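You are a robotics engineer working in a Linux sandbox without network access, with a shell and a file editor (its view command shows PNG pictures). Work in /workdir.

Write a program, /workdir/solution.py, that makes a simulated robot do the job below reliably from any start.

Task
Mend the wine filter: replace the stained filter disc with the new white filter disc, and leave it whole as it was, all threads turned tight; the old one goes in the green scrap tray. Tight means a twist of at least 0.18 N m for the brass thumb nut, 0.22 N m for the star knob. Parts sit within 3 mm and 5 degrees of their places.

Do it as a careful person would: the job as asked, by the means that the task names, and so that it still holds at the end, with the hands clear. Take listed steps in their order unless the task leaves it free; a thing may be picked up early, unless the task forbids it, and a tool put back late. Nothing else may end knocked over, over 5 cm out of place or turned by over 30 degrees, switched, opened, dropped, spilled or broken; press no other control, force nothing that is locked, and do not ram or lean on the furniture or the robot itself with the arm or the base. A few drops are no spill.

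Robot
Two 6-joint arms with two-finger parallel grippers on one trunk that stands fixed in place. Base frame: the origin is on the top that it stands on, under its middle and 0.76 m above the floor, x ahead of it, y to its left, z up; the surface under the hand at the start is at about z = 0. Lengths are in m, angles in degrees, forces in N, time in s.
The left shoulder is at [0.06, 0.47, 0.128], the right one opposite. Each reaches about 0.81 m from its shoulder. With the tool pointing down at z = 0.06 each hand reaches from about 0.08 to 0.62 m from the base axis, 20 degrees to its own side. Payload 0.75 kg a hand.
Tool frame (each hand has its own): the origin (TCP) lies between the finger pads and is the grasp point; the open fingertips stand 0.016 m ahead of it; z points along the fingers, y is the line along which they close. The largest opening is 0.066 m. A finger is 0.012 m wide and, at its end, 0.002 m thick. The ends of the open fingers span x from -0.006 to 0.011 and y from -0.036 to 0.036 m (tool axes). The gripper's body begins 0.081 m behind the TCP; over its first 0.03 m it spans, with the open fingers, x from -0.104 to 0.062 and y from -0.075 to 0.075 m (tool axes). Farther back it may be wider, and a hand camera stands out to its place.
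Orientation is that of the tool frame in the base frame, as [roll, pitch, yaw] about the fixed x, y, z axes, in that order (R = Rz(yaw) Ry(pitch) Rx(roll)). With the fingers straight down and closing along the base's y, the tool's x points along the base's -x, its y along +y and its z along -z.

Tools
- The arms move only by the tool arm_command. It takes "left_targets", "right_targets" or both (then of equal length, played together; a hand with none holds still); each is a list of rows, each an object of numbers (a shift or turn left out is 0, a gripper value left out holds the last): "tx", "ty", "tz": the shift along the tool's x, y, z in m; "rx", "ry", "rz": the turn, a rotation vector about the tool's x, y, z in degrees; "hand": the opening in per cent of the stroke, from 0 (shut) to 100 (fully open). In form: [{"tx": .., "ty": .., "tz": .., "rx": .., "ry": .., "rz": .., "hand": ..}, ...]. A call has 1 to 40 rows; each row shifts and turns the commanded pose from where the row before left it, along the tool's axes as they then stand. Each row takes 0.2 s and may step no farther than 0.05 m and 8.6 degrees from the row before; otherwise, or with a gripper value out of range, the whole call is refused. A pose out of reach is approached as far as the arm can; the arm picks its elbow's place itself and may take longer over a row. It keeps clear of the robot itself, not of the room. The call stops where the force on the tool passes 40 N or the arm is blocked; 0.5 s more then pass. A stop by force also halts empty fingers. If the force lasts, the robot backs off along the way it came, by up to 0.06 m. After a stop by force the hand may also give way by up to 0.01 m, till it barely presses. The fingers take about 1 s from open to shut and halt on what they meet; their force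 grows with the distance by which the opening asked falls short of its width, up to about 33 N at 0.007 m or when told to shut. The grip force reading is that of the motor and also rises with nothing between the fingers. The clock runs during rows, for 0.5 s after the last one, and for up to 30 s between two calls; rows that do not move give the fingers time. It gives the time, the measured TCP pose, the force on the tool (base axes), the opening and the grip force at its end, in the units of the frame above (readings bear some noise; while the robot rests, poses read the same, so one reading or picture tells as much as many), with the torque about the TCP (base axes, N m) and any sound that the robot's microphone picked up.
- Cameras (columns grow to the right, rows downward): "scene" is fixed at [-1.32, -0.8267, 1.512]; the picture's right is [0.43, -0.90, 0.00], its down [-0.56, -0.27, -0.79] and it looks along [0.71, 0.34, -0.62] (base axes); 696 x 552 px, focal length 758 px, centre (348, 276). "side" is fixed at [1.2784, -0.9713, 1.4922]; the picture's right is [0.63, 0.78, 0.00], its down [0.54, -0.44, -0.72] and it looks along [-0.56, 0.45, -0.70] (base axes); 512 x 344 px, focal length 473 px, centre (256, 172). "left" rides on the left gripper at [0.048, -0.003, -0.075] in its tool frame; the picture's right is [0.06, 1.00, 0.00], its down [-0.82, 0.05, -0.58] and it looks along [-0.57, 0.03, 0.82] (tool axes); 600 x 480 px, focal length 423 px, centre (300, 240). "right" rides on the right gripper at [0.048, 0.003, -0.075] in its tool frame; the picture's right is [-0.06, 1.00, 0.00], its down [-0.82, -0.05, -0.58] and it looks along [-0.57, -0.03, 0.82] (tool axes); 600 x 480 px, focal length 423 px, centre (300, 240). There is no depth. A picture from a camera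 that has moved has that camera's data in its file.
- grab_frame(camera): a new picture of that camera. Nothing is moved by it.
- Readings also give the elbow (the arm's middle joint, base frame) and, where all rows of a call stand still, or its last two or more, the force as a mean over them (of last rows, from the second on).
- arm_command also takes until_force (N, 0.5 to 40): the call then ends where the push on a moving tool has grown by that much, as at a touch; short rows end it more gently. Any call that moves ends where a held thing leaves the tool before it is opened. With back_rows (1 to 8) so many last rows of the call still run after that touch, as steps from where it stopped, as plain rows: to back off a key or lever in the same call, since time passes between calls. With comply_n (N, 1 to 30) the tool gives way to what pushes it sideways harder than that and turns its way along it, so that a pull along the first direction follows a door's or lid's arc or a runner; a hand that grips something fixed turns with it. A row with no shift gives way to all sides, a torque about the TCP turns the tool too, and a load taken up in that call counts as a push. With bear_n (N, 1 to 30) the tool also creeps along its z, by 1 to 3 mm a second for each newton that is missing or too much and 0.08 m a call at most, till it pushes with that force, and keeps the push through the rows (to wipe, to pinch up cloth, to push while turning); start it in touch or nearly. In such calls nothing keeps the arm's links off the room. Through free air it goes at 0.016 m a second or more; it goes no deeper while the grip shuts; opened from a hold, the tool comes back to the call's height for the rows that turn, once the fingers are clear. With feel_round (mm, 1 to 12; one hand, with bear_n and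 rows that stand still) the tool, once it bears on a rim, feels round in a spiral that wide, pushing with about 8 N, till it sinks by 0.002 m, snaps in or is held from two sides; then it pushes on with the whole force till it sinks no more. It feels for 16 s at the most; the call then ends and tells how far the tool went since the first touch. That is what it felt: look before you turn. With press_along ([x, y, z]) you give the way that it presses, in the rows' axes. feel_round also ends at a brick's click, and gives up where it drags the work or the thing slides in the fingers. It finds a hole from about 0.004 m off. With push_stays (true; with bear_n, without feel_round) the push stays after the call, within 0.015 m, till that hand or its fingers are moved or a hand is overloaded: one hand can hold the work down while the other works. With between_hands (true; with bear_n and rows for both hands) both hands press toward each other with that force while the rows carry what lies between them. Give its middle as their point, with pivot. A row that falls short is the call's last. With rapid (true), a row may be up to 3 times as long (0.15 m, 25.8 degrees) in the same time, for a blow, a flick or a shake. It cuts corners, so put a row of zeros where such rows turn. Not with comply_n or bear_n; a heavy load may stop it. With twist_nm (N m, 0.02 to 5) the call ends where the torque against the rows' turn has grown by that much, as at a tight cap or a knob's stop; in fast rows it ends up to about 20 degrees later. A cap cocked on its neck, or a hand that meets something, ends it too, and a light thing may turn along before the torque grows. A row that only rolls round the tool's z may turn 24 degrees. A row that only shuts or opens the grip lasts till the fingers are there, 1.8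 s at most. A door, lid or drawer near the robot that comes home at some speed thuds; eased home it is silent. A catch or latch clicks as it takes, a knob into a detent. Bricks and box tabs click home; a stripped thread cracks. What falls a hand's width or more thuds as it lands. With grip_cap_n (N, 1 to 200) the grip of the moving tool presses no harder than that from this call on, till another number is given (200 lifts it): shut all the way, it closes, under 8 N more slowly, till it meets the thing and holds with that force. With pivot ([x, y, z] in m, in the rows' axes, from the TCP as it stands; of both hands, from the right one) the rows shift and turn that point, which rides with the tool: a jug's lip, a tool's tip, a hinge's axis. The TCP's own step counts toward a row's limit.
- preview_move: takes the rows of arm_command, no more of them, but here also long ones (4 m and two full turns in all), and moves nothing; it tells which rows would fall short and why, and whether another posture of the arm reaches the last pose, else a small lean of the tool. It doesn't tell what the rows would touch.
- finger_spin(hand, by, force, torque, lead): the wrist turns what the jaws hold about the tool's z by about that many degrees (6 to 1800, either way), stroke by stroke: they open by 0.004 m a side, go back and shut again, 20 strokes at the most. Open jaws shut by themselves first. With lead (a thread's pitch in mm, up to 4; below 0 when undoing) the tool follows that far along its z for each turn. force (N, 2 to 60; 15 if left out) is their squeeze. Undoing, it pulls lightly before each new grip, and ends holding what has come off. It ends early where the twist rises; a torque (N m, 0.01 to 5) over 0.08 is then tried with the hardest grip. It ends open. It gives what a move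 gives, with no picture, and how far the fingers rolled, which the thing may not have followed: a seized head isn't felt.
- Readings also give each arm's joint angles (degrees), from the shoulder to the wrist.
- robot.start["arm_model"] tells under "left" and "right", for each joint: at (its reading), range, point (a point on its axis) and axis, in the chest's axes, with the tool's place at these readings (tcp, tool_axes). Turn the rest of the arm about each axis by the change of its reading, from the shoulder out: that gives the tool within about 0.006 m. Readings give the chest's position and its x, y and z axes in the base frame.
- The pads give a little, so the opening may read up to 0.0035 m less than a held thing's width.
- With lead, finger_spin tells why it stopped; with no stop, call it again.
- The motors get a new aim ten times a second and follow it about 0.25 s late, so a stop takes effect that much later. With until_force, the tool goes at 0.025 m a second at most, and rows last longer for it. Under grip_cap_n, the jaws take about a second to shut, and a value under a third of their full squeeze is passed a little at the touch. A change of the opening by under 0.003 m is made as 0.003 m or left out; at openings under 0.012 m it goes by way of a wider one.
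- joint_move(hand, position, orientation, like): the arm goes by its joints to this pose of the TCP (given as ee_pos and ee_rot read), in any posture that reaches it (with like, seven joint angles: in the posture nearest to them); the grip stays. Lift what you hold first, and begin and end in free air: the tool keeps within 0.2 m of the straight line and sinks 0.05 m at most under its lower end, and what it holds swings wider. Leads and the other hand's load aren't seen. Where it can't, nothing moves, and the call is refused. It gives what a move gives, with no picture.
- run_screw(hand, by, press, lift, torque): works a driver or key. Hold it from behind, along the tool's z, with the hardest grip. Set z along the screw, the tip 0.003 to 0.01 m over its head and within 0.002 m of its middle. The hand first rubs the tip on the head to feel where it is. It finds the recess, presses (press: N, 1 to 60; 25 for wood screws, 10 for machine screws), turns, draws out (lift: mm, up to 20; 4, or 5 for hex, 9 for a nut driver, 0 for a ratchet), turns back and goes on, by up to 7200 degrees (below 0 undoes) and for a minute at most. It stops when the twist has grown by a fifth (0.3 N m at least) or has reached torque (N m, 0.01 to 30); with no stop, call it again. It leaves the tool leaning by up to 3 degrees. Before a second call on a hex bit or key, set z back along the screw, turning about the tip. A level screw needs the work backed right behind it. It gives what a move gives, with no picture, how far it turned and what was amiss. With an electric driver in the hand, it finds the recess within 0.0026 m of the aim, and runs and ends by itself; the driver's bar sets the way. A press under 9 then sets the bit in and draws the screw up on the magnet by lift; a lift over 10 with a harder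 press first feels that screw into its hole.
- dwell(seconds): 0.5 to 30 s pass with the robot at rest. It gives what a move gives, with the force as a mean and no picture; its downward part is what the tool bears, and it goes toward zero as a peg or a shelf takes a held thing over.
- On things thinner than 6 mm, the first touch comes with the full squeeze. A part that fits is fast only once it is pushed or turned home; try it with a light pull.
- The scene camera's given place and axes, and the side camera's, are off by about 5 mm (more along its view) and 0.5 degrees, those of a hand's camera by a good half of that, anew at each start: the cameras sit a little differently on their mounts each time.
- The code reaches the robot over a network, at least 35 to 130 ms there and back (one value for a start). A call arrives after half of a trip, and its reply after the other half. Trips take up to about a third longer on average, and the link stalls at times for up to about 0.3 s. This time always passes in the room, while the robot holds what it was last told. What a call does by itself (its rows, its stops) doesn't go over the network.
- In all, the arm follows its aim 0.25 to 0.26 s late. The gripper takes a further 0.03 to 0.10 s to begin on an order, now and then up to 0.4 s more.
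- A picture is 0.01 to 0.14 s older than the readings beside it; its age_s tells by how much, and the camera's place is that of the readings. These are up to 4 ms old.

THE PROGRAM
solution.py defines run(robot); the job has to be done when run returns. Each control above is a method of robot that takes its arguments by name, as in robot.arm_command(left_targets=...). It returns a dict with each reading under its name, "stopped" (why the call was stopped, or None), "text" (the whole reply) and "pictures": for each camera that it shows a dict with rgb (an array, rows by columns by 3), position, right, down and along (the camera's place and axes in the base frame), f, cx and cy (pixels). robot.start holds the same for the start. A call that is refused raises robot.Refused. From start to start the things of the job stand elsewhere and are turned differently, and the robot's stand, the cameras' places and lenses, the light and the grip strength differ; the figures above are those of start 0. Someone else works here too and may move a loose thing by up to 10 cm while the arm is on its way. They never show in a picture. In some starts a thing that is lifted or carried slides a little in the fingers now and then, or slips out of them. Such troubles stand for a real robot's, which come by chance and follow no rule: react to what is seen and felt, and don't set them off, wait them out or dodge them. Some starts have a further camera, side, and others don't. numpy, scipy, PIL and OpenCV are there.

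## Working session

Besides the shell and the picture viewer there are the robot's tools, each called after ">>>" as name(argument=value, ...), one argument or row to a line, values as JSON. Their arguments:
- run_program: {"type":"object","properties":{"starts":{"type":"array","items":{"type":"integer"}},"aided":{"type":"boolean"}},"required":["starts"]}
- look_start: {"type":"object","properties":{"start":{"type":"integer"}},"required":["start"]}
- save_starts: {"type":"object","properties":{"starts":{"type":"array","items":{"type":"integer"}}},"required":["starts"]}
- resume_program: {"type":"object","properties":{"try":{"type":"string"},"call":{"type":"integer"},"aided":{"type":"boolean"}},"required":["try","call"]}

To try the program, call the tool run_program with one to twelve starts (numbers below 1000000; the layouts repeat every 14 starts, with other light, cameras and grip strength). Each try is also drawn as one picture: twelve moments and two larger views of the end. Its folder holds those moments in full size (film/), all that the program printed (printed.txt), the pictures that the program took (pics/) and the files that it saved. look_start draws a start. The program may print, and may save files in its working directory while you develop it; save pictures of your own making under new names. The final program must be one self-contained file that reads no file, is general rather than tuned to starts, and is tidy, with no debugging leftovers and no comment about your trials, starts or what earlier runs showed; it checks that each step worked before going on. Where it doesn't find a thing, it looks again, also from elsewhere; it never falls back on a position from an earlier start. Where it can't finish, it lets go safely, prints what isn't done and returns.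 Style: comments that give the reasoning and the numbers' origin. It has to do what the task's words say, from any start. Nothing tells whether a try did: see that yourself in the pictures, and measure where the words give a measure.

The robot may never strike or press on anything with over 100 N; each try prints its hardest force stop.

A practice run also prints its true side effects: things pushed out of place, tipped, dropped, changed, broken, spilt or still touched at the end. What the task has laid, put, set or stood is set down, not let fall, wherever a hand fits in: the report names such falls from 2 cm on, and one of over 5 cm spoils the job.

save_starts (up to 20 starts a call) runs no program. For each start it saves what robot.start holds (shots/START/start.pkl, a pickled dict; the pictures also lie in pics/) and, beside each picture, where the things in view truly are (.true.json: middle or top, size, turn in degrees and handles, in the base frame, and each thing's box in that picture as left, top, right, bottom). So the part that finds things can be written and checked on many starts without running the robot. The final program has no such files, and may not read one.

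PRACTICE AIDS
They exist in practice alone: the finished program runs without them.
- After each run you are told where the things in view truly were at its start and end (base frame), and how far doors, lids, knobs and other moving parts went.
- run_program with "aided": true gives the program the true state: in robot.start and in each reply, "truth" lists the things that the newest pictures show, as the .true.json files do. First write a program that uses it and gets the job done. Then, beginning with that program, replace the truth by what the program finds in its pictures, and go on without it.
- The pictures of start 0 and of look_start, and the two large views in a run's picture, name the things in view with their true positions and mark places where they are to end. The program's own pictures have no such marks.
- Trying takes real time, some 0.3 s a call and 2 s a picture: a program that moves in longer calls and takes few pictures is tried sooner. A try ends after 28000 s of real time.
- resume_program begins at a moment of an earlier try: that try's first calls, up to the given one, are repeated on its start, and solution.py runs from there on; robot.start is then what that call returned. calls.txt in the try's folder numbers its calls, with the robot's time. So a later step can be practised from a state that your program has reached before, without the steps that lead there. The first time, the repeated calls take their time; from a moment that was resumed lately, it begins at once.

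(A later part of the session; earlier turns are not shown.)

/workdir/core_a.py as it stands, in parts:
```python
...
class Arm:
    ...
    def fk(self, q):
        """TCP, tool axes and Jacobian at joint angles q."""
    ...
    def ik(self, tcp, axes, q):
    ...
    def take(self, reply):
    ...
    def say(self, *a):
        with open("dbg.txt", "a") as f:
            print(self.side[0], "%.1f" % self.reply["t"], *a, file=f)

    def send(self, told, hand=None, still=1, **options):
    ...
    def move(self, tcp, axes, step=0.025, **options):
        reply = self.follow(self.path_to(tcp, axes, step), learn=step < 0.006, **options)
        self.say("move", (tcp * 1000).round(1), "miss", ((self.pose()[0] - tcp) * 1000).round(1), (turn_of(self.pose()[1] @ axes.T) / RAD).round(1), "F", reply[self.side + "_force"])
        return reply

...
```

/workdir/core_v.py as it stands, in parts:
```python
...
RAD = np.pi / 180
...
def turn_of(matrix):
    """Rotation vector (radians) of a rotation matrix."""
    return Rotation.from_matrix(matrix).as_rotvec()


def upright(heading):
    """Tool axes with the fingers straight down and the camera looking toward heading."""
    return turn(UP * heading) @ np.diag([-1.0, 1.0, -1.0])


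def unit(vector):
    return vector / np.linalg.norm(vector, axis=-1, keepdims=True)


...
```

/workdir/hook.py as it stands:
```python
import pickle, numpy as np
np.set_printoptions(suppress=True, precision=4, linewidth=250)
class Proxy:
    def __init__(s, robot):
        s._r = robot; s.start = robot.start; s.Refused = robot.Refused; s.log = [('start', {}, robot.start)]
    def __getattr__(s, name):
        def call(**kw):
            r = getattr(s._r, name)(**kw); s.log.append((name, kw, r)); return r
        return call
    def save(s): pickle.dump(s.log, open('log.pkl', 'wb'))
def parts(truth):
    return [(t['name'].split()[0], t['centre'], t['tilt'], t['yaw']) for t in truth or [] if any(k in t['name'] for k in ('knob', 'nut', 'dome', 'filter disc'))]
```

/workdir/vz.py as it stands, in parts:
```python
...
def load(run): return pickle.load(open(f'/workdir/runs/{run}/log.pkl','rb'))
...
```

```bash
cd /workdir && cat > an9.py <<'E'
import pickle,sys,numpy as np
from core_a import *
np.set_printoptions(suppress=True, precision=2, linewidth=250)
log=pickle.load(open('runs/008_start1/log.pkl','rb'))
class R: start=log[0][2]
L=Arm(R,'left')
out=pickle.load(open('runs/008_start1/fr.pkl','rb'))
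print(L.live, L.limits/RAD)
for j,qt,q,F in out:
    pt,at,_=L.fk(qt); p,a,_=L.fk(q)
    print(j,(qt/RAD).round(2),((qt-q)/RAD).round(2),((pt-p)*1000).round(1),(turn_of(at@a.T)/RAD).round(1),F)
print(log[10][2]['text'])
E
python3 an9.py
```

```text
[0, 1, 3, 4, 5, 6] [[-175.  175.]
 [-104.   70.]
 [   2.  178.]
 [-175.  175.]
 [-105.  126.]
 [-175.  175.]]
0 [68.76 33.32 47.18  0.28 99.39 39.87] [-0.08 -1.23  0.57  0.31 -0.19 -0.21] [-1.2  1.9  8.1] [-0.9 -0.  -0.2] [7.5, -17.9, 5.3]
0 [68.96 33.32 47.18  0.28 99.39 39.87] [ 0.12 -1.17  0.47  0.31 -0.16 -0.11] [-2.7  1.1  8. ] [-0.9 -0.  -0.3] [4.0, -9.4, 0.6]
0 [69.16 33.32 47.18  0.28 99.39 39.87] [ 0.31 -1.13  0.43  0.31 -0.15 -0.12] [-4.3  0.4  7.9] [-0.9 -0.  -0.5] [6.5, -15.5, 4.1]
0 [69.36 33.32 47.18  0.28 99.39 39.87] [ 0.25 -1.13  0.46  0.31 -0.19 -0.18] [-3.8  0.5  7.7] [-0.9 -0.  -0.5] [5.5, -12.4, 2.4]
0 [69.56 33.32 47.18  0.28 99.39 39.87] [ 0.36 -1.16  0.5   0.31 -0.2  -0.17] [-4.7  0.3  7.8] [-0.9 -0.  -0.6] [6.5, -17.2, 3.6]
0 [69.76 33.32 47.18  0.28 99.39 39.87] [ 0.24 -1.15  0.47  0.31 -0.17 -0.19] [-3.7  0.7  7.9] [-0.9 -0.  -0.5] [6.4, -15.2, 3.2]
0 [69.96 33.32 47.18  0.28 99.39 39.87] [ 0.28 -1.13  0.5   0.25 -0.3  -0.16] [-3.7  0.3  7.5] [-1.  -0.1 -0.5] [2.5, -4.1, -1.3]
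0 [70.16 33.32 47.18  0.28 99.39 39.87] [ 0.25 -1.13  0.52  0.32 -0.38 -0.18] [-3.5  0.1  7.4] [-1.  -0.  -0.5] [3.1, -6.4, 0.2]
0 [70.36 33.32 47.18  0.28 99.39 39.87] [ 0.23 -1.13  0.55  0.22 -0.06 -0.11] [-3.5  1.4  7.3] [-0.7 -0.  -0.4] [5.2, -13.7, 3.5]
0 [70.56 33.32 47.18  0.28 99.39 39.87] [ 0.26 -1.09  0.5   0.22 -0.06 -0.19] [-3.7  1.2  7.2] [-0.7 -0.  -0.5] [4.9, -14.9, 3.9]
0 [70.36 33.32 47.18  0.28 99.39 39.87] [ 0.04 -1.04  0.2   0.23  0.05 -0.21] [-1.7  1.4  8.3] [-0.8 -0.  -0.3] [7.2, -18.1, 4.6]
0 [70.16 33.32 47.18  0.28 99.39 39.87] [-0.17 -1.04  0.23  0.25 -0.12 -0.21] [0.2 1.5 8.1] [-1.  -0.1 -0.1] [1.3, -3.2, -1.9]
0 [69.96 33.32 47.18  0.28 99.39 39.87] [-0.33 -1.01  0.22  0.18 -0.22 -0.18] [1.8 1.7 7.9] [-1.  -0.2  0.1] [-1.9, 2.2, -3.6]
0 [69.76 33.32 47.18  0.28 99.39 39.87] [-0.37 -0.97  0.22  0.17 -0.12  0.08] [2.1 2.1 7.5] [-0.9 -0.1  0.4] [1.5, -9.3, 1.4]
0 [69.56 33.32 47.18  0.28 99.39 39.87] [-0.31 -1.05  0.34  0.18 -0.3   0.03] [1.7 1.7 7.6] [-1.  -0.2  0.3] [-2.5, 3.0, -2.8]
0 [69.36 33.32 47.18  0.28 99.39 39.87] [-0.35 -0.94  0.19  0.17 -0.12  0.1 ] [1.9 1.9 7.4] [-0.9 -0.1  0.4] [4.2, -14.6, 4.1]
0 [69.16 33.32 47.18  0.28 99.39 39.87] [-0.36 -0.88  0.15  0.17 -0.13  0.09] [2.1 1.8 7.1] [-0.9 -0.1  0.4] [3.5, -11.5, 2.0]
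0 [68.96 33.32 47.18  0.28 99.39 39.87] [-0.33 -0.95  0.3   0.18 -0.36  0.01] [2.  1.4 6.9] [-1.  -0.2  0.3] [-2.1, 4.2, -3.8]
0 [68.76 33.32 47.18  0.28 99.39 39.87] [-0.37 -0.9   0.25  0.18 -0.36  0.08] [2.3 1.3 6.7] [-1.  -0.2  0.4] [-0.5, 1.1, -3.2]
0 [68.56 33.32 47.18  0.28 99.39 39.87] [-0.3  -0.89  0.33  0.2  -0.58  0.15] [1.9 0.6 6.3] [-1.1 -0.2  0.4] [-0.9, 1.6, -2.3]
0 [68.36 33.32 47.18  0.28 99.39 39.87] [-0.3  -0.86  0.3   0.07  0.03  0.13] [1.6 2.6 6.1] [-0.5 -0.1  0.4] [4.4, -13.6, 4.9]
0 [68.16 33.32 47.18  0.28 99.39 39.87] [-0.26 -0.8  -0.08  0.08  0.22  0.07] [1.3 2.1 7.6] [-0.6 -0.2  0.3] [5.4, -17.4, 5.4]
0 [67.96 33.32 47.18  0.28 99.39 39.87] [-0.35 -0.8  -0.22  0.22  0.37  0.1 ] [1.6 2.4 8.3] [-0.7 -0.   0.4] [3.4, -10.2, 1.6]
0 [67.76 33.32 47.18  0.28 99.39 39.87] [-0.35 -0.73 -0.35  0.22  0.43  0.11] [1.6 2.1 8.3] [-0.7 -0.   0.4] [2.7, -5.8, 0.4]
0 [67.56 33.32 47.18  0.28 99.39 39.87] [-0.37 -0.73 -0.29  0.24  0.23  0.09] [2.  1.7 8. ] [-0.8 -0.1  0.4] [0.8, -5.1, -1.3]
0 [67.36 33.32 47.18  0.28 99.39 39.87] [-0.22 -0.66 -0.35  0.16  0.28  0.12] [1.  1.3 7.7] [-0.7 -0.1  0.3] [1.0, -3.1, -1.1]
0 [67.56 33.32 47.18  0.28 99.39 39.87] [ 0.01 -0.69 -0.25  0.1   0.14  0.14] [-0.6  0.4  7.5] [-0.8 -0.2  0.1] [1.8, -4.7, -1.1]
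0 [67.76 33.32 47.18  0.28 99.39 39.87] [ 0.18 -0.74 -0.13  0.17  0.    0.13] [-2.3 -0.4  7.3] [-0.9 -0.2 -0.1] [-0.1, 2.5, -3.4]
0 [67.96 33.32 47.18  0.28 99.39 39.87] [ 0.39 -0.81  0.03  0.11 -0.16  0.12] [-3.7 -1.   7.1] [-0.9 -0.3 -0.3] [1.9, -2.6, -0.9]
0 [68.16 33.32 47.18  0.28 99.39 39.87] [ 0.43 -0.69 -0.13  0.17 -0.05  0.07] [-4.2 -1.4  6.8] [-0.9 -0.2 -0.4] [-1.7, 7.2, -5.3]
0 [68.36 33.32 47.18  0.28 99.39 39.87] [ 0.44 -0.64 -0.21  0.09  0.05  0.07] [-4.  -1.3  6.8] [-0.8 -0.2 -0.4] [-2.6, 6.0, -4.2]
0 [68.56 33.32 47.18  0.28 99.39 39.87] [ 0.39 -0.71 -0.06  0.09 -0.04  0.12] [-3.7 -0.9  6.6] [-0.8 -0.2 -0.3] [1.0, 1.5, -1.8]
1 [68.56 33.52 47.18  0.28 99.39 39.87] [ 0.35 -0.58  0.11  0.09 -0.13  0.08] [-3.4 -0.8  4.6] [-0.6 -0.1 -0.3] [1.8, -2.3, 0.6]
1 [68.56 33.72 47.18  0.28 99.39 39.87] [ 0.35 -0.31  0.02  0.09 -0.1   0.08] [-3.2 -1.2  2.7] [-0.4 -0.1 -0.3] [-2.7, 9.0, -4.4]
1 [68.56 33.92 47.18  0.28 99.39 39.87] [ 0.34 -0.16  0.12  0.15  0.06  0.08] [-3.5 -0.7  0.8] [-0.   0.1 -0.3] [4.2, -7.1, 2.9]
1 [68.56 34.12 47.18  0.28 99.39 39.87] [ 0.31  0.11 -0.3   0.22  0.34  0.06] [-3.4 -1.1  0.6] [ 0.1  0.3 -0.3] [-0.4, 1.6, 0.5]
1 [68.56 34.32 47.18  0.28 99.39 39.87] [ 0.32  0.28 -0.27  0.16  0.26  0.16] [-3.1 -1.3 -1.1] [ 0.2  0.2 -0.2] [-0.9, 2.6, -0.7]
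1 [68.56 34.52 47.18  0.28 99.39 39.87] [ 0.26  0.56 -0.71  0.21  0.84  0.11] [-3.  -0.7 -1.3] [ 0.6  0.4 -0.2] [3.7, -7.6, 4.4]
1 [68.56 34.72 47.18  0.28 99.39 39.87] [ 0.28  0.35 -0.43  0.16 -0.02  0.13] [-2.2 -2.6 -0.9] [-0.2  0.1 -0.2] [-5.8, 16.2, -6.6]
1 [68.56 34.92 47.18  0.28 99.39 39.87] [ 0.26  0.64 -0.59  0.2   0.4   0.11] [-2.5 -1.9 -2.7] [ 0.3  0.3 -0.2] [-0.4, 6.2, -0.3]
1 [68.56 35.12 47.18  0.28 99.39 39.87] [ 0.26  0.5  -0.23  0.21  0.24  0.11] [-2.7 -1.4 -3.3] [ 0.4  0.4 -0.2] [-2.4, 7.4, -1.2]
1 [68.56 35.32 47.18  0.28 99.39 39.87] [ 0.24  0.08  0.04  0.22 -0.33  0.11] [-2.3 -2.1 -1. ] [-0.3  0.1 -0.2] [-6.6, 16.4, -6.1]
1 [68.56 35.12 47.18  0.28 99.39 39.87] [ 0.27 -0.11  0.02  0.15 -0.26  0.12] [-2.4 -1.8  0.8] [-0.4  0.  -0.2] [-3.9, 11.7, -5.7]
1 [68.56 34.92 47.18  0.28 99.39 39.87] [ 0.25 -0.25 -0.09  0.19  0.15  0.11] [-2.9 -0.6  2.7] [-0.2  0.1 -0.2] [2.5, -3.7, 2.6]
1 [68.56 34.72 47.18  0.28 99.39 39.87] [ 0.26 -0.38 -0.21  0.12  0.12  0.11] [-2.6 -0.8  4.5] [-0.5 -0.1 -0.2] [-2.6, 5.3, -2.2]
1 [68.56 34.52 47.18  0.28 99.39 39.87] [ 0.22 -0.6  -0.14  0.21 -0.13  0.09] [-2.4 -1.2  6.1] [-0.9 -0.1 -0.2] [0.5, 2.2, -2.7]
1 [68.56 34.32 47.18  0.28 99.39 39.87] [ 0.17 -0.75 -0.29  0.3   0.55  0.04] [-3.1  0.8  8.3] [-0.6  0.1 -0.2] [7.7, -17.5, 4.7]
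1 [68.56 34.12 47.18  0.28 99.39 39.87] [ 0.23 -0.9  -0.36  0.25  0.35  0.1 ] [-3.2 -0.1 10. ] [-0.9 -0.1 -0.2] [3.2, -6.3, -1.7]
1 [68.56 33.92 47.18  0.28 99.39 39.87] [ 0.17 -1.2  -0.1   0.27 -0.09  0.05] [-2.5 -0.4 11.2] [-1.4 -0.3 -0.2] [1.1, 0.9, -4.0]
1 [68.56 33.72 47.18  0.28 99.39 39.87] [ 0.17 -1.   -0.23  0.29  0.28  0.04] [-2.8  0.4 10.1] [-1.  -0.1 -0.2] [6.8, -14.2, 2.5]
1 [68.56 33.52 47.18  0.28 99.39 39.87] [ 0.17 -1.18 -0.15  0.3   0.04  0.04] [-2.7 -0.  11.3] [-1.3 -0.2 -0.2] [2.7, -6.5, -2.5]
1 [68.56 33.32 47.18  0.28 99.39 39.87] [ 0.16 -1.41  0.29  0.31 -0.51  0.03] [-2.5 -0.4 11.1] [-1.6 -0.3 -0.2] [-0.8, 4.8, -6.0]
1 [68.56 33.12 47.18  0.28 99.39 39.87] [ 0.13 -1.09  0.17  0.3   0.01 -0.01] [-2.7  0.8  8.9] [-1.  -0.1 -0.2] [7.4, -17.0, 4.3]
1 [68.56 32.92 47.18  0.28 99.39 39.87] [ 0.1  -1.4   0.41  0.33 -0.41 -0.03] [-2.4  0.4 10.4] [-1.4 -0.2 -0.2] [1.7, -2.1, -2.7]
1 [68.56 32.72 47.18  0.28 99.39 39.87] [ 0.11 -1.02  0.16  0.32  0.18 -0.02] [-2.8  1.4  8.2] [-0.7  0.  -0.2] [6.6, -17.2, 4.5]
1 [68.56 32.52 47.18  0.28 99.39 39.87] [ 0.1  -1.01 -0.05  0.32  0.18 -0.04] [-2.5  0.9  9.2] [-0.9 -0.  -0.2] [6.2, -11.9, 1.1]
1 [68.56 32.32 47.18  0.28 99.39 39.87] [ 0.11 -1.31  0.18  0.28 -0.31 -0.03] [-2.2  0.3 10.7] [-1.4 -0.3 -0.2] [2.1, -4.0, -3.3]
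1 [68.56 32.12 47.18  0.28 99.39 39.87] [ 0.11 -1.07  0.18  0.26  0.18 -0.03] [-2.6  1.6  8.6] [-0.8 -0.  -0.2] [7.0, -16.2, 5.4]
1 [68.56 32.32 47.18  0.28 99.39 39.87] [ 0.1  -0.79 -0.09  0.26  0.37 -0.04] [-2.5  1.3  7.5] [-0.6  0.1 -0.2] [6.4, -15.2, 3.7]
1 [68.56 32.52 47.18  0.28 99.39 39.87] [ 0.1  -0.62  0.07  0.3  -0.18 -0.03] [-2.  -0.4  5.2] [-0.8  0.  -0.2] [0.3, 0.7, -0.9]
1 [68.56 32.72 47.18  0.28 99.39 39.87] [ 0.08 -0.26 -0.27  0.28  0.28 -0.06] [-1.8 -0.   3.7] [-0.3  0.2 -0.2] [4.1, -10.8, 3.4]
1 [68.56 32.92 47.18  0.28 99.39 39.87] [ 0.07 -0.21 -0.09  0.27  0.39 -0.07] [-2.   0.7  2.4] [-0.   0.3 -0.2] [4.8, -11.2, 5.1]
1 [68.56 33.12 47.18  0.28 99.39 39.87] [ 0.06 -0.01 -0.06  0.16 -0.08 -0.1 ] [-0.9 -0.8  0.4] [-0.2  0.1 -0.2] [-6.1, 15.2, -6.3]
1 [68.56 33.32 47.18  0.28 99.39 39.87] [ 0.06  0.12  0.06  0.16 -0.13 -0.1 ] [-0.9 -0.8 -1.4] [-0.   0.2 -0.2] [-2.3, 7.7, -1.5]
2 [68.56 33.32 47.38  0.28 99.39 39.87] [ 0.07  0.04  0.1   0.25 -0.09 -0.07] [-1.4 -0.6 -0.8] [-0.   0.2 -0.2] [-3.4, 8.8, -2.1]
2 [68.56 33.32 47.58  0.28 99.39 39.87] [ 0.06  0.07  0.11  0.3   0.29 -0.08] [-1.9  0.6 -1.2] [ 0.3  0.4 -0.2] [3.3, -8.7, 4.8]
2 [68.56 33.32 47.78  0.28 99.39 39.87] [ 0.06 -0.17  0.37  0.25 -0.53 -0.08] [-1.1 -1.1 -0.4] [-0.4  0.1 -0.2] [-6.9, 16.2, -6.5]
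2 [68.56 33.32 47.98  0.28 99.39 39.87] [ 0.06 -0.05  0.36  0.23 -0.3  -0.08] [-1.3 -0.5 -1.4] [-0.1  0.2 -0.2] [-2.1, 5.0, -0.8]
2 [68.56 33.32 48.18  0.28 99.39 39.87] [ 0.05 -0.11  0.31  0.22  0.16 -0.1 ] [-1.7  1.  -0.6] [ 0.2  0.3 -0.2] [3.4, -8.0, 3.7]
2 [68.56 33.32 48.38  0.28 99.39 39.87] [ 0.06 -0.03 -0.02  0.24  0.46 -0.08] [-1.9  1.   0.4] [ 0.3  0.4 -0.2] [4.3, -9.2, 4.6]
2 [68.56 33.32 48.58  0.28 99.39 39.87] [ 0.07  0.    0.08  0.03  0.44 -0.11] [-1.3  1.4 -0.4] [ 0.5  0.2 -0.2] [0.5, -3.5, 1.6]
2 [68.56 33.32 48.78  0.28 99.39 39.87] [ 0.07 -0.08  0.44  0.3  -0.25 -0.06] [-1.7 -0.2 -1.5] [-0.   0.3 -0.2] [-0.6, 5.2, -0.5]
2 [68.56 33.32 48.98  0.28 99.39 39.87] [ 0.06 -0.18  0.79  0.29 -0.16 -0.07] [-2.1  1.1 -2.4] [ 0.3  0.4 -0.2] [1.2, -2.2, 3.3]
2 [68.56 33.32 49.18  0.28 99.39 39.87] [ 0.02 -0.08  0.24  0.31  0.21 -0.11] [-1.7  0.9 -0.5] [ 0.2  0.4 -0.2] [-0.3, 0.0, 0.4]
2 [68.56 33.32 48.98  0.28 99.39 39.87] [ 0.02 -0.09  0.12  0.2  -0.3  -0.12] [-0.6 -0.9  0.2] [-0.3  0.1 -0.2] [-5.2, 14.7, -6.4]
2 [68.56 33.32 48.78  0.28 99.39 39.87] [ 0.04 -0.17  0.42  0.19 -0.59 -0.1 ] [-0.7 -1.  -0.7] [-0.4  0.1 -0.2] [-6.4, 15.8, -6.1]
2 [68.56 33.32 48.58  0.28 99.39 39.87] [ 0.04 -0.18  0.28  0.14 -0.06 -0.11] [-1.1  0.4  0.2] [-0.   0.1 -0.2] [0.6, -1.4, 0.6]
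2 [68.56 33.32 48.38  0.28 99.39 39.87] [ 0.02 -0.26  0.22  0.15 -0.27 -0.13] [-0.7 -0.3  1.1] [-0.3  0.  -0.2] [-3.0, 7.7, -3.1]
2 [68.56 33.32 48.18  0.28 99.39 39.87] [ 0.02 -0.15 -0.02  0.15 -0.33 -0.13] [-0.3 -1.2  1.4] [-0.5 -0.  -0.2] [-4.9, 12.5, -6.8]
2 [68.56 33.32 47.98  0.28 99.39 39.87] [ 0.02 -0.18 -0.14  0.14 -0.25 -0.13] [-0.3 -1.2  2.3] [-0.6 -0.1 -0.2] [-4.4, 10.6, -5.0]
2 [68.56 33.32 47.78  0.28 99.39 39.87] [ 0.05 -0.23  0.31  0.12 -0.57 -0.11] [-0.5 -1.1  0.4] [-0.5 -0.1 -0.2] [-2.7, 8.2, -2.6]
2 [68.56 33.32 47.58  0.28 99.39 39.87] [ 0.03 -0.2   0.08  0.16 -0.2  -0.13] [-0.7 -0.5  1.4] [-0.4  0.  -0.2] [-2.1, 6.0, -2.4]
2 [68.56 33.32 47.38  0.28 99.39 39.87] [ 0.03 -0.25  0.04  0.16 -0.31 -0.13] [-0.5 -0.9  2.1] [-0.5 -0.  -0.2] [-5.0, 13.0, -6.2]
2 [68.56 33.32 47.18  0.28 99.39 39.87] [ 0.02 -0.34  0.47  0.12 -0.43 -0.15] [-0.6 -0.1  0.6] [-0.3 -0.  -0.2] [-2.0, 4.8, -1.8]
2 [68.56 33.32 46.98  0.28 99.39 39.87] [ 0.01 -0.31  0.25  0.12 -0.45 -0.05] [-0.3 -0.7  1.4] [-0.5 -0.1 -0.1] [-5.9, 14.3, -6.4]
2 [68.56 33.32 46.78  0.28 99.39 39.87] [ 0.04 -0.23 -0.04  0.09 -0.15 -0.03] [-0.5 -0.6  2.3] [-0.4 -0.1 -0.1] [0.0, 0.1, -1.8]
2 [68.56 33.32 46.58  0.28 99.39 39.87] [ 0.04 -0.31 -0.06  0.09 -0.25 -0.03] [-0.4 -0.9  3.1] [-0.6 -0.1 -0.1] [-4.6, 11.1, -6.3]
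2 [68.56 33.32 46.38  0.28 99.39 39.87] [ 0.01 -0.26 -0.33  0.16 -0.16 -0.05] [-0.2 -1.2  4. ] [-0.8 -0.1 -0.1] [-2.6, 6.6, -3.4]
2 [68.56 33.32 46.18  0.28 99.39 39.87] [ 0.01 -0.24 -0.39  0.15 -0.18 -0.06] [-0.  -1.4  4.2] [-0.8 -0.2 -0.1] [-4.1, 11.7, -6.1]
2 [68.56 33.32 45.98  0.28 99.39 39.87] [ 0.   -0.3   0.13  0.16 -0.19 -0.05] [-0.6 -0.2  2. ] [-0.4  0.  -0.1] [-0.1, 0.5, -1.3]
2 [68.56 33.32 46.18  0.28 99.39 39.87] [ 0.01 -0.34  0.24  0.15  0.08 -0.05] [-1.   1.   1.8] [-0.1  0.1 -0.1] [2.7, -7.4, 4.1]
2 [68.56 33.32 46.38  0.28 99.39 39.87] [-0.   -0.25 -0.16  0.16  0.44 -0.06] [-1.   1.2  3. ] [-0.   0.2 -0.1] [2.0, -5.6, 2.9]
2 [68.56 33.32 46.58  0.28 99.39 39.87] [ 0.   -0.31  0.12  0.27  0.07 -0.14] [-1.2  0.5  2.1] [-0.2  0.2 -0.2] [-0.1, 1.7, -0.4]
2 [68.56 33.32 46.78  0.28 99.39 39.87] [-0.   -0.33  0.37  0.27  0.05 -0.14] [-1.4  1.1  1.1] [-0.   0.3 -0.2] [3.4, -8.9, 4.2]
2 [68.56 33.32 46.98  0.28 99.39 39.87] [-0.02 -0.15 -0.63  0.29  0.79 -0.16] [-1.2  0.9  4.6] [-0.1  0.3 -0.2] [3.5, -8.0, 2.7]
2 [68.56 33.32 47.18  0.28 99.39 39.87] [ 0.04 -0.19 -0.2   0.34  0.04 -0.09] [-1.4 -0.7  2.8] [-0.5  0.2 -0.2] [-4.5, 12.7, -5.9]
4 [68.56 33.32 47.18  0.28 99.59 39.87] [ 0.03 -0.21 -0.17  0.34  0.23 -0.1 ] [-1.5  0.   2.8] [-0.3  0.3 -0.2] [0.0, 1.7, -1.8]
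4 [68.56 33.32 47.18  0.28 99.79 39.87] [ 0.01 -0.2  -0.17  0.41  0.49 -0.11] [-1.9  0.9  2.7] [-0.   0.4 -0.2] [2.1, -4.1, 1.4]
4 [68.56 33.32 47.18  0.28 99.99 39.87] [-0.02 -0.27  0.08  0.18 -0.22 -0.07] [-0.4 -0.4  2. ] [-0.4  0.  -0.1] [-4.7, 9.1, -3.4]
4 [ 68.56  33.32  47.18   0.28 100.19  39.87] [-0.04 -0.19 -0.06  0.25  0.12 -0.09] [-0.6  0.3  2. ] [-0.2  0.2 -0.1] [0.3, 0.2, -1.1]
4 [ 68.56  33.32  47.18   0.28 100.39  39.87] [-0.02 -0.18 -0.08  0.17  0.39 -0.08] [-0.9  1.1  2. ] [ 0.1  0.2 -0.1] [4.6, -10.9, 5.8]
4 [ 68.56  33.32  47.18   0.28 100.59  39.87] [-0.03 -0.18 -0.09  0.28  0.11 -0.16] [-0.8  0.1  2. ] [-0.2  0.2 -0.2] [-3.7, 10.7, -5.1]
4 [ 68.56  33.32  47.18   0.28 100.79  39.87] [-0.03 -0.18 -0.06  0.28  0.29 -0.16] [-1.1  0.7  1.9] [-0.1  0.3 -0.2] [-1.1, 2.7, -0.9]
4 [ 68.56  33.32  47.18   0.28 100.99  39.87] [ 0.   -0.29  0.15  0.33 -0.18 -0.11] [-1.1 -0.3  1.8] [-0.4  0.2 -0.2] [-4.4, 11.9, -5.9]
4 [ 68.56  33.32  47.18   0.28 101.19  39.87] [-0.   -0.32  0.23  0.33 -0.03 -0.12] [-1.4  0.4  1.7] [-0.2  0.3 -0.2] [-4.7, 10.6, -4.9]
4 [ 68.56  33.32  47.18   0.28 101.39  39.87] [-0.   -0.33  0.26  0.33  0.15 -0.12] [-1.6  1.1  1.6] [-0.   0.3 -0.2] [0.1, 1.8, -0.3]
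4 [ 68.56  33.32  47.18   0.28 101.19  39.87] [-0.04 -0.23  0.1   0.4   0.1  -0.14] [-1.3  0.4  1.6] [-0.2  0.4 -0.2] [0.0, 1.1, -1.1]
4 [ 68.56  33.32  47.18   0.28 100.99  39.87] [-0.03 -0.28  0.2   0.4  -0.16 -0.14] [-1.1 -0.1  1.5] [-0.4  0.3 -0.2] [-4.1, 10.6, -4.4]
4 [ 68.56  33.32  47.18   0.28 100.79  39.87] [-0.03 -0.31  0.28  0.4  -0.4  -0.14] [-0.9 -0.7  1.3] [-0.6  0.2 -0.2] [-3.8, 9.5, -4.2]
4 [ 68.56  33.32  47.18   0.28 100.59  39.87] [-0.03 -0.22  0.01  0.35  0.13 -0.16] [-1.1  0.4  1.9] [-0.2  0.3 -0.2] [4.1, -6.6, 3.3]
4 [ 68.56  33.32  47.18   0.28 100.39  39.87] [-0.07 -0.23  0.04  0.43 -0.15 -0.17] [-0.8 -0.5  1.8] [-0.5  0.3 -0.2] [-0.9, 5.1, -3.2]
4 [ 68.56  33.32  47.18   0.28 100.19  39.87] [-0.05 -0.27  0.1   0.39  0.05 -0.17] [-1.1  0.4  1.9] [-0.3  0.3 -0.2] [3.7, -5.9, 2.3]
4 [68.56 33.32 47.18  0.28 99.99 39.87] [-0.05 -0.3   0.15  0.39 -0.17 -0.17] [-0.9 -0.2  1.9] [-0.4  0.2 -0.2] [-0.1, 0.3, 0.6]
4 [68.56 33.32 47.18  0.28 99.79 39.87] [-0.05 -0.3   0.17  0.39 -0.39 -0.17] [-0.6 -0.8  1.8] [-0.6  0.2 -0.2] [0.5, 0.0, 0.6]
4 [68.56 33.32 47.18  0.28 99.59 39.87] [-0.05 -0.15 -0.04  0.34  0.04 -0.08] [-0.7 -0.1  1.6] [-0.3  0.3 -0.1] [2.7, -7.4, 3.6]
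4 [68.56 33.32 47.18  0.28 99.39 39.87] [-0.05 -0.19  0.03  0.34 -0.2  -0.09] [-0.5 -0.6  1.5] [-0.5  0.2 -0.1] [-2.7, 5.0, -3.4]
4 [68.56 33.32 47.18  0.28 99.19 39.87] [-0.06 -0.31  0.24  0.3  -0.07 -0.1 ] [-0.7  0.5  1.5] [-0.2  0.2 -0.1] [1.9, -4.7, 2.4]
4 [68.56 33.32 47.18  0.28 98.99 39.87] [-0.06 -0.31  0.24  0.3  -0.27 -0.1 ] [-0.5 -0.1  1.5] [-0.4  0.2 -0.1] [-1.3, 4.2, -1.7]
4 [68.56 33.32 47.18  0.28 98.79 39.87] [-0.03 -0.28  0.33  0.3  -0.58 -0.06] [-0.4 -1.1  0.8] [-0.6  0.1 -0.1] [-5.4, 11.7, -5.0]
4 [68.56 33.32 47.18  0.28 98.59 39.87] [-0.04 -0.22  0.15  0.32 -0.02 -0.07] [-0.9  0.3  1.2] [-0.2  0.3 -0.1] [4.0, -9.7, 4.7]
4 [68.56 33.32 47.18  0.28 98.39 39.87] [-0.04 -0.22  0.15  0.32 -0.22 -0.07] [-0.6 -0.4  1.2] [-0.4  0.2 -0.1] [-0.4, 0.9, -0.1]
4 [68.56 33.32 47.18  0.28 98.19 39.87] [-0.04 -0.23 -0.42  0.29  0.44 -0.07] [-0.9  0.4  4.2] [-0.3  0.2 -0.1] [3.5, -8.1, 1.4]
4 [68.56 33.32 47.18  0.28 98.39 39.87] [-0.04 -0.23 -0.42  0.29  0.64 -0.07] [-1.1  1.   4.2] [-0.1  0.3 -0.1] [3.7, -7.5, 1.8]
4 [68.56 33.32 47.18  0.28 98.59 39.87] [-0.01 -0.2  -0.3   0.08 -0.19 -0.08] [ 0.2 -1.2  3.3] [-0.7 -0.2 -0.1] [-3.0, 7.1, -4.9]
4 [68.56 33.32 47.18  0.28 98.79 39.87] [-0.02 -0.13 -0.4   0.15  0.12 -0.08] [-0.1 -0.6  3.2] [-0.4 -0.  -0.1] [-2.0, 6.9, -3.8]
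4 [68.56 33.32 47.18  0.28 98.99 39.87] [-0.02 -0.13 -0.4   0.15  0.32 -0.08] [-0.4  0.1  3.2] [-0.2  0.1 -0.1] [0.4, -1.3, 0.0]
4 [68.56 33.32 47.18  0.28 99.19 39.87] [-0.02 -0.13 -0.37  0.15  0.5  -0.08] [-0.6  0.7  3.1] [-0.1  0.1 -0.1] [0.9, -1.9, -0.4]
4 [68.56 33.32 47.18  0.28 99.39 39.87] [-0.05 -0.24 -0.19  0.28 -0.01 -0.09] [-0.4 -0.4  3.1] [-0.5  0.1 -0.1] [-1.9, 4.5, -3.2]
9 [68.56 33.32 47.18  0.28 99.39 39.87] [-0.05 -0.13 -0.32  0.26  0.16 -0.09] [-0.4 -0.3  2.8] [-0.4  0.1 -0.1] [-0.7, 3.2, -2.3]
t: 12.5
left_ee_pos: [0.238, -0.0105, 0.1883]
left_ee_rot: [179.5, -0.6, 150.4]
left_force: [2.5, -4.1, -1.3]
left_ft_torque: [-0.12, -0.07, -0.07]
left_grip_width: 0.0659
left_finger_force: 0.1
left_joint angles: [69.7, 34.5, 0.0, 46.6, 0.0, 99.7, 40.0]
left_elbow: [0.1361, 0.2652, 0.342]
right_ee_pos: [0.1951, -0.3518, 0.2987]
right_ee_rot: [179.7, 0.0, 179.8]
right_force: [0.6, 2.8, 1.6]
right_ft_torque: [-0.02, -0.09, -0.12]
right_grip_width: 0.0659
right_finger_force: 0.1
right_joint angles: [40.9, -32.1, 0.0, 105.7, 0.3, 106.2, 41.2]
right_elbow: [-0.022, -0.541, 0.414]
left joints allow a turn about the tool's z of: [210.0, -130.0]
chest position: [0.0001, -0.0, 0.128]
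chest axes: [[1.0, 0.0, 0.0], [0.0, 1.0, 0.0], [0.0, 0.0, 1.0]]
head pan, tilt: [3.1, 59.8]
```

```bash
cd /workdir && cat > ex2.py <<'E'
from ex1 import *
def run0(robot):
    L,Rr=Arm(robot,'left'),Arm(robot,'right')
    Rr.move(np.array([0.2,-0.35,0.3]),upright(0))
    L.move(np.array([0.245,-0.007,0.215]),upright(-0.5)); L.move(np.array([0.245,-0.007,0.195]),upright(-0.5))
    def rep(tag):
        pt,at,_=L.fk(L.q_told); p,a,_=L.fk(L.q)
        L.say(tag,((L.q_told-L.q)/RAD).round(2),((pt-p)*1000).round(1),L.reply['left_force'])
    for k in range(12):
        L.take(robot.dwell(seconds=0.5)); rep('dwell')
    for k in range(12):
        L.send([]); rep('zero')
    for k in range(4):
        L.send([],still=10); rep('zero10')
    for k in range(6):
        Rr.send([]); L.take(Rr.reply); rep('other')
    L.move(np.array([0.245,0.2,0.1]),upright(-0.5)); rep('moved')
    for k in range(8):
        L.send([]); rep('zero')
def run(robot):
    robot=Proxy(robot)
    try: run0(robot)
    finally: robot.save()
E
```

```text
(no output)
```

>>> run_program(
  starts=[1],
  aided=true,
)

```text
start 1: the program ran to its end; ended at 51 s after 46 calls; force stops 0; side effects: none; picture: runs/009_start1/film.png
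truly, at the start (base frame, m): white filter disc middle [0.245, -0.007, 0.048], turned -90.0 degrees; white filter disc middle [0.27, 0.208, 0.028], turned -90.0 degrees; filter dome middle [0.245, -0.007, 0.078], turned -90.0 degrees; brass thumb nut middle [0.245, -0.007, 0.097], turned -90.0 degrees; star knob middle [0.245, -0.007, 0.14], turned -90.0 degrees; stained filter disc middle [0.245, -0.007, 0.076], turned -90.0 degrees; green scrap tray top [0.314, -0.229, 0.004], turned -102.0 degrees; wine filter base middle [0.245, -0.007, 0.067], turned -90.0 degrees; disc board middle [0.27, 0.208, 0.015], turned -90.0 degrees; scrap tray middle [0.314, -0.229, 0.014], turned -102.0 degrees; glass middle [0.603, 0.15, 0.045], turned -170.0 degrees; water carafe middle [0.61, 0.278, 0.105], turned 180.0 degrees
truly, at the end (base frame, m): white filter disc middle [0.245, -0.007, 0.048], turned -90.0 degrees; white filter disc middle [0.27, 0.208, 0.028], turned -90.0 degrees; filter dome middle [0.245, -0.007, 0.078], turned -90.0 degrees; brass thumb nut middle [0.245, -0.007, 0.097], turned -90.0 degrees; star knob middle [0.245, -0.007, 0.14], turned -90.0 degrees; stained filter disc middle [0.245, -0.007, 0.076], turned -90.0 degrees; green scrap tray top [0.314, -0.229, 0.004], turned -102.0 degrees; disc board middle [0.27, 0.208, 0.015], turned -90.0 degrees; wine filter base middle [0.245, -0.007, 0.067], turned -90.0 degrees; scrap tray middle [0.314, -0.229, 0.014], turned -102.0 degrees; glass middle [0.603, 0.15, 0.045], turned -170.0 degrees; water carafe middle [0.61, 0.278, 0.105], turned 180.0 degrees; orange middle [0.52, 0.463, 0.038], turned -178.0 degrees; wine filter leaflet middle [0.54, -0.415, 0.133], turned -89.0 degrees; fruit bowl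 middle [0.555, 0.453, 0.036], turned 180.0 degrees; apple middle [0.592, 0.454, 0.037], turned -179.0 degrees
```

```bash
cd /workdir && cat runs/009_start1/dbg.txt
```

```text
r 3.0 move [ 200. -350.  300.] miss [-4.5 -1.  -0.8] [ 0.4 -0.1 -0.1] F [1.9, 4.7, 3.9]
l 4.9 move [245.  -7. 215.] miss [0.4 1.  1.1] [ 0.3 -0.4  0.3] F [-6.0, 16.7, -7.2]
l 5.9 move [245.  -7. 195.] miss [-0.  -1.5 -6.7] [ 0.8  0.2 -0.1] F [7.0, -19.4, 5.1]
l 6.9 dwell [-0.36 -1.25  0.71  0.39 -0.38 -0.28] [1.  2.5 7.5] [6.7, -18.3, 4.9]
l 8.0 dwell [-0.35 -1.22  0.69  0.39 -0.38 -0.27] [1.  2.4 7.4] [5.4, -17.6, 5.4]
l 9.0 dwell [-0.32 -1.13  0.54  0.31 -0.27 -0.25] [1.  2.3 7.3] [5.5, -16.9, 4.4]
l 10.1 dwell [-0.3  -1.11  0.53  0.31 -0.28 -0.24] [0.9 2.2 7.2] [5.1, -16.7, 4.5]
l 11.1 dwell [-0.28 -1.07  0.45  0.31 -0.24 -0.22] [0.8 2.  7.2] [5.8, -16.0, 4.0]
l 12.2 dwell [-0.28 -1.04  0.43  0.31 -0.24 -0.22] [0.8 1.9 7.1] [4.7, -16.1, 2.8]
l 13.2 dwell [-0.27 -1.06  0.48  0.31 -0.27 -0.21] [0.7 1.9 7. ] [4.5, -14.1, 4.7]
l 14.2 dwell [-0.27 -1.03  0.45  0.31 -0.27 -0.2 ] [0.7 1.8 6.9] [4.9, -13.3, 3.0]
l 15.3 dwell [-0.26 -1.01  0.43  0.31 -0.28 -0.2 ] [0.7 1.7 6.8] [4.2, -13.5, 3.7]
l 16.3 dwell [-0.25 -1.    0.43  0.31 -0.28 -0.18] [0.6 1.6 6.7] [3.1, -12.3, 3.0]
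l 17.4 dwell [-0.24 -1.01  0.47  0.31 -0.32 -0.17] [0.5 1.6 6.6] [3.6, -12.2, 2.0]
l 18.4 dwell [-0.23 -0.99  0.45  0.31 -0.32 -0.17] [0.5 1.5 6.5] [4.6, -12.3, 2.7]
l 19.2 zero [-0.23 -0.96  0.43  0.31 -0.32 -0.17] [0.5 1.4 6.4] [4.6, -10.3, 2.6]
l 19.9 zero [-0.23 -0.97  0.45  0.31 -0.34 -0.17] [0.5 1.4 6.3] [3.5, -10.1, 2.7]
l 20.7 zero [-0.22 -0.98  0.5   0.31 -0.37 -0.15] [0.4 1.4 6.2] [3.1, -10.3, 2.3]
l 21.4 zero [-0.24 -0.87  0.3   0.38 -0.21 -0.17] [0.4 1.3 6.2] [3.3, -10.4, 2.6]
l 22.1 zero [-0.24 -0.87  0.33  0.38 -0.24 -0.17] [0.4 1.3 6.1] [3.0, -11.0, 0.8]
l 22.9 zero [-0.27 -0.91  0.4   0.38 -0.26 -0.19] [0.6 1.5 6.1] [3.0, -9.7, 2.8]
l 23.7 zero [-0.24 -0.84  0.3   0.3  -0.17 -0.18] [0.6 1.5 6. ] [3.3, -9.6, 1.7]
l 24.4 zero [-0.23 -0.86  0.35  0.3  -0.2  -0.17] [0.5 1.5 5.9] [2.9, -9.7, 1.9]
l 25.2 zero [-0.22 -0.83  0.3   0.3  -0.18 -0.16] [0.5 1.4 5.9] [2.7, -8.5, 1.5]
l 25.9 zero [-0.22 -0.84  0.32  0.3  -0.2  -0.16] [0.5 1.4 5.8] [4.0, -8.8, 1.4]
l 26.7 zero [-0.22 -0.84  0.35  0.3  -0.23 -0.16] [0.5 1.4 5.7] [2.8, -9.2, 1.6]
l 27.4 zero [-0.22 -0.82  0.33  0.3  -0.23 -0.16] [0.5 1.3 5.6] [3.8, -7.8, 1.9]
l 30.0 zero10 [-0.19 -0.73  0.26  0.3  -0.24 -0.13] [0.4 0.9 5.2] [2.2, -8.0, 1.1]
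l 32.5 zero10 [-0.19 -0.72  0.29  0.3  -0.29 -0.13] [0.4 0.8 4.9] [1.7, -6.8, 1.1]
l 35.1 zero10 [-0.18 -0.74  0.37  0.3  -0.34 -0.12] [0.3 0.8 4.7] [2.4, -5.5, 0.6]
l 37.6 zero10 [-0.14 -0.63  0.24  0.29 -0.18 -0.08] [0.  0.8 4.4] [1.3, -6.0, 1.7]
l 38.4 other [-0.14 -0.63  0.24  0.29 -0.18 -0.08] [0.  0.8 4.4] [2.2, -6.3, 0.9]
l 39.1 other [-0.13 -0.65  0.29  0.29 -0.21 -0.07] [-0.1  0.8  4.3] [1.8, -5.3, -0.4]
l 39.9 other [-0.13 -0.62  0.27  0.29 -0.22 -0.07] [-0.1  0.7  4.2] [1.8, -4.9, 1.6]
l 40.6 other [-0.13 -0.62  0.27  0.29 -0.22 -0.07] [-0.1  0.7  4.2] [2.3, -4.9, -0.1]
l 41.4 other [-0.13 -0.63  0.3   0.29 -0.24 -0.07] [-0.1  0.7  4.1] [2.2, -6.1, 1.1]
l 42.1 other [-0.13 -0.63  0.32  0.29 -0.26 -0.07] [-0.1  0.7  4. ] [1.3, -5.3, 1.3]
l 44.9 move [245. 200. 100.] miss [-2.3 -1.3 -2.3] [-0.1  0.3  0. ] F [3.6, -8.8, -0.1]
l 44.9 moved [-0.55 -0.56  0.21 -0.05  0.11 -0.46] [2.  2.9 2.2] [3.6, -8.8, -0.1]
l 45.6 zero [-0.54 -0.52  0.17 -0.05  0.12 -0.46] [2.1 2.7 2.2] [3.7, -8.7, -0.6]
l 46.4 zero [-0.53 -0.51  0.14 -0.05  0.14 -0.45] [2.1 2.6 2.3] [3.3, -7.0, -0.3]
l 47.1 zero [-0.53 -0.51  0.14 -0.05  0.14 -0.45] [2.1 2.6 2.3] [3.3, -6.9, 0.7]
l 47.8 zero [-0.52 -0.5   0.12 -0.05  0.14 -0.44] [2.1 2.5 2.3] [3.4, -5.9, -0.7]
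l 48.6 zero [-0.51 -0.48  0.1  -0.05  0.14 -0.43] [2.1 2.4 2.3] [3.3, -5.7, -1.2]
l 49.3 zero [-0.49 -0.48  0.1  -0.05  0.15 -0.41] [2.  2.3 2.3] [3.1, -5.5, 0.3]
l 50.1 zero [-0.49 -0.48  0.1  -0.05  0.15 -0.41] [2.  2.3 2.3] [2.3, -6.1, -0.1]
l 50.8 zero [-0.48 -0.46  0.08 -0.05  0.15 -0.4 ] [2.  2.2 2.3] [3.4, -5.6, -0.1]
```

```bash
cd /workdir && cat > an9.py <<'E'
import pickle,sys,numpy as np
from core_a import *
np.set_printoptions(suppress=True, precision=2, linewidth=250)
log=pickle.load(open('runs/008_start1/log.pkl','rb'))
class R: start=log[0][2]
L=Arm(R,'left')
out=pickle.load(open('runs/008_start1/fr.pkl','rb'))
reps=[l[2] for l in log[-len(out):]]
A=[];B=[];Q=[]
for (j,qt,q,F),r in zip(out,reps):
    J=L.fk(q)[2]; tau=-J.T@np.r_[r['left_force'],r['left_ft_torque']]
    A.append((qt-q)/RAD);B.append(tau);Q.append(np.array(r['left_joint angles'])[L.live])
A=np.array(A);B=np.array(B);Q=np.array(Q)
for j in range(6):
    p=np.polyfit(A[:,j],B[:,j],1); print(j,p,'kp',p[0]/RAD,np.corrcoef(A[:,j],B[:,j])[0,1],(B[:,j]-np.polyval(p,A[:,j])).std(),B[:,j].std())
for k in list(range(0,14))+list(range(96,110)): print(out[k][0],A[k],B[k],Q[k],reps[k]['left_ee_pos'],reps[k]['left_ee_rot'])
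E
python3 an9.py
```

```text
0 [0.93 0.05] kp 53.52372690547584 0.5564957389567421 0.2516123543038533 0.30283711135677577
1 [-0.09 -0.41] kp -5.310705123824441 -0.03383015037163049 1.1963438899690384 1.197029073432553
2 [ 0.89 -0.07] kp 51.04640189621732 0.1030527736311679 2.4238662357626346 2.436840241629431
3 [0.11 0.04] kp 6.113510805892185 0.07358338652609729 0.12586041167865644 0.12620253817312305
4 [3.01 0.25] kp 172.55800479087358 0.45802788319656 1.6984123869944523 1.9106087485745256
5 [-0.04  0.01] kp -2.296861302912077 -0.07078209962810914 0.0567690032131921 0.05691174916817267
0 [-0.08 -1.23  0.57  0.31 -0.19 -0.21] [0.24 1.44 4.41 0.17 3.74 0.03] [68.8 34.5 46.6  0.  99.5 40.1] [0.2455, -0.0084, 0.1877] [179.5, -0.5, 151.3]
0 [ 0.12 -1.17  0.47  0.31 -0.16 -0.11] [ 0.28 -0.23  1.82  0.14  2.11 -0.11] [68.8 34.5 46.6  0.  99.6 40. ] [0.2454, -0.0082, 0.1878] [179.5, -0.5, 151.2]
0 [ 0.31 -1.13  0.43  0.31 -0.15 -0.12] [ 0.29  1.05  3.74  0.15  3.3  -0.05] [68.8 34.5 46.7  0.  99.6 40. ] [0.2453, -0.0081, 0.1879] [179.5, -0.5, 151.2]
0 [ 0.25 -1.13  0.46  0.31 -0.19 -0.18] [0.35 0.48 2.85 0.23 2.77 0.01] [69.1 34.5 46.6  0.  99.6 40. ] [0.2431, -0.0089, 0.1881] [179.5, -0.5, 151.0]
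0 [ 0.36 -1.16  0.5   0.31 -0.2  -0.17] [-0.04  0.75  3.89  0.04  3.67  0.02] [69.2 34.5 46.7  0.  99.6 40. ] [0.2424, -0.0093, 0.188] [179.5, -0.5, 150.9]
0 [ 0.24 -1.15  0.47  0.31 -0.17 -0.19] [ 0.36  0.66  3.48  0.19  3.29 -0.02] [69.5 34.5 46.7  0.  99.6 40. ] [0.2397, -0.0103, 0.1879] [179.5, -0.5, 150.6]
0 [ 0.28 -1.13  0.5   0.25 -0.3  -0.16] [ 0.4  -0.81  0.48  0.19  1.08  0.07] [69.7 34.5 46.6  0.  99.7 40. ] [0.238, -0.0105, 0.1883] [179.5, -0.6, 150.4]
0 [ 0.25 -1.13  0.52  0.32 -0.38 -0.18] [ 0.32 -0.26  1.21  0.16  1.48  0.04] [69.9 34.5 46.6  0.  99.8 40. ] [0.2362, -0.0109, 0.1884] [179.4, -0.6, 150.2]
0 [ 0.23 -1.13  0.55  0.22 -0.06 -0.11] [0.08 1.02 3.38 0.06 3.02 0.04] [70.1 34.4 46.7  0.1 99.5 40. ] [0.2345, -0.0128, 0.1885] [179.7, -0.4, 149.9]
0 [ 0.26 -1.09  0.5   0.22 -0.06 -0.19] [-0.21  1.02  3.52 -0.03  3.09  0.  ] [70.3 34.4 46.7  0.1 99.5 40. ] [0.233, -0.0132, 0.1886] [179.7, -0.4, 149.8]
0 [ 0.04 -1.04  0.2   0.23  0.05 -0.21] [ 0.42  1.1   4.26  0.17  3.78 -0.07] [70.3 34.4 47.   0.1 99.4 40. ] [0.2327, -0.0128, 0.1875] [179.6, -0.5, 149.8]
0 [-0.17 -1.04  0.23  0.25 -0.12 -0.21] [ 0.11 -1.09  0.06  0.08  0.78 -0.03] [70.3 34.4 46.9  0.1 99.5 40. ] [0.2325, -0.0123, 0.1877] [179.5, -0.6, 149.8]
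0 [-0.33 -1.01  0.22  0.18 -0.22 -0.18] [-0.47 -1.59 -1.39 -0.13 -0.44 -0.07] [70.3 34.4 46.9  0.1 99.6 40. ] [0.2325, -0.0119, 0.1879] [179.5, -0.7, 149.8]
0 [-0.37 -0.97  0.22  0.17 -0.12  0.08] [-0.76  0.07  1.75 -0.25  1.76 -0.13] [70.1 34.3 46.9  0.1 99.5 39.8] [0.2339, -0.0117, 0.1883] [179.6, -0.6, 149.7]
4 [ 0.03 -0.21 -0.17  0.34  0.23 -0.1 ] [ 0.26 -0.77 -0.73  0.03 -0.27  0.06] [68.5 33.6 47.3 -0.1 99.4 40. ] [0.2473, -0.0052, 0.193] [179.8, -0.1, 151.5]
4 [ 0.01 -0.2  -0.17  0.41  0.49 -0.11] [0.14 0.29 0.99 0.03 0.79 0.09] [68.5 33.5 47.3 -0.1 99.3 40. ] [0.2474, -0.0054, 0.1931] [179.8, 0.0, 151.5]
4 [-0.02 -0.27  0.08  0.18 -0.22 -0.07] [-0.56 -0.93 -2.41 -0.13 -1.9   0.02] [ 68.5  33.6  47.1   0.1 100.1  40. ] [0.2456, -0.0035, 0.1938] [179.5, -0.7, 151.4]
4 [-0.04 -0.19 -0.06  0.25  0.12 -0.09] [ 0.18 -0.56 -0.34  0.11 -0.02 -0.  ] [ 68.5  33.6  47.1   0.1 100.1  40. ] [0.2456, -0.0035, 0.1938] [179.5, -0.6, 151.4]
4 [-0.02 -0.18 -0.08  0.17  0.39 -0.08] [ 0.17  2.07  3.39  0.15  2.24 -0.01] [ 68.6  33.5  47.2   0.1 100.   40. ] [0.2456, -0.0037, 0.1938] [179.6, -0.6, 151.4]
4 [-0.03 -0.18 -0.09  0.28  0.11 -0.16] [ 0.15 -1.72 -3.08 -0.02 -2.12  0.09] [ 68.6  33.6  47.1   0.  100.6  40. ] [0.2453, -0.002, 0.1938] [179.2, -0.9, 151.5]
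4 [-0.03 -0.18 -0.06  0.28  0.29 -0.16] [-0.07 -0.24 -0.68 -0.06 -0.55  0.05] [ 68.6  33.6  47.1   0.  100.6  40. ] [0.2453, -0.002, 0.1939] [179.2, -0.9, 151.5]
4 [ 0.   -0.29  0.15  0.33 -0.18 -0.11] [ 0.05 -1.99 -3.47 -0.04 -2.34  0.08] [ 68.6  33.6  47.1  -0.1 101.2  40. ] [0.2451, -0.0003, 0.1941] [178.8, -1.3, 151.5]
4 [-0.   -0.32  0.23  0.33 -0.03 -0.12] [-0.31 -1.61 -3.06 -0.18 -2.18  0.06] [ 68.6  33.6  47.   -0.1 101.2  40. ] [0.2451, -0.0004, 0.1942] [178.8, -1.3, 151.5]
4 [-0.   -0.33  0.26  0.33  0.15 -0.12] [ 0.34 -0.05 -0.34  0.07 -0.33  0.04] [ 68.6  33.6  47.   -0.1 101.2  40. ] [0.2451, -0.0004, 0.1943] [178.8, -1.3, 151.5]
4 [-0.04 -0.23  0.1   0.4   0.1  -0.14] [ 0.14 -0.52 -0.5   0.03 -0.23  0.06] [ 68.6  33.6  47.   -0.1 101.2  40. ] [0.245, -0.0004, 0.1943] [178.8, -1.2, 151.5]
4 [-0.03 -0.28  0.2   0.4  -0.16 -0.14] [-0.04 -1.45 -2.96 -0.05 -2.22  0.07] [ 68.6  33.6  47.   -0.1 101.2  40. ] [0.2451, -0.0005, 0.1944] [178.8, -1.2, 151.5]
4 [-0.03 -0.31  0.28  0.4  -0.4  -0.14] [-0.06 -1.38 -2.7  -0.09 -1.96  0.03] [ 68.6  33.6  47.   -0.1 101.2  40. ] [0.2451, -0.0006, 0.1945] [178.8, -1.2, 151.5]
4 [-0.03 -0.22  0.01  0.35  0.13 -0.16] [0.69 1.07 2.02 0.35 1.42 0.02] [ 68.6  33.6  47.1  -0.1 100.5  40. ] [0.2456, -0.0023, 0.1939] [179.2, -0.8, 151.5]
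```

```bash
cd /workdir && cat > ex2.py <<'E'
from ex1 import *
def run0(robot):
    L,Rr=Arm(robot,'left'),Arm(robot,'right')
    Rr.move(np.array([0.2,-0.35,0.3]),upright(0))
    P=np.array([0.245,-0.007,0.225]); A=upright(-0.5)
    L.move(P,A)
    rad=unit((P-L.shoulder)*[1,1,0]); B=np.array([rad,np.cross(UP,rad),UP])
    def go(p,n=1,still=1):
        p0=L.fk(L.q_told)[0]; q=L.q_told; path=[]
        for k in range(1,n+1):
            q=L.ik(p0+(p-p0)*k/n,A,q); path.append(q)
        L.send(path,still=still); return B@(L.fk(L.q)[0]-p)*1000
    rng=np.random.default_rng(0)
    for step,n in ((0.003,1),(0.006,1),(0.012,1),(0.012,4)):
        for rep in range(3):
            go(P+UP*0.01,2)
            E=np.array([go(P-UP*step*k,n) for k in range(0,int(0.037/step)+1)])
            L.say(step,n,'rad',E[:,0].round(1),'tan',E[:,1].round(1),'z',E[:,2].round(1))
    for step in (0.006,0.012):
        E=[]
        for rep in range(8):
            go(P+UP*step,1,0); E.append(go(P))
        E=np.array(E); L.say('rep',step,'rad',E[:,0].round(1),'tan',E[:,1].round(1),'z',E[:,2].round(1))
def run(robot):
    robot=Proxy(robot)
    try: run0(robot)
    finally: robot.save()
E
```

```text
(no output)
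```

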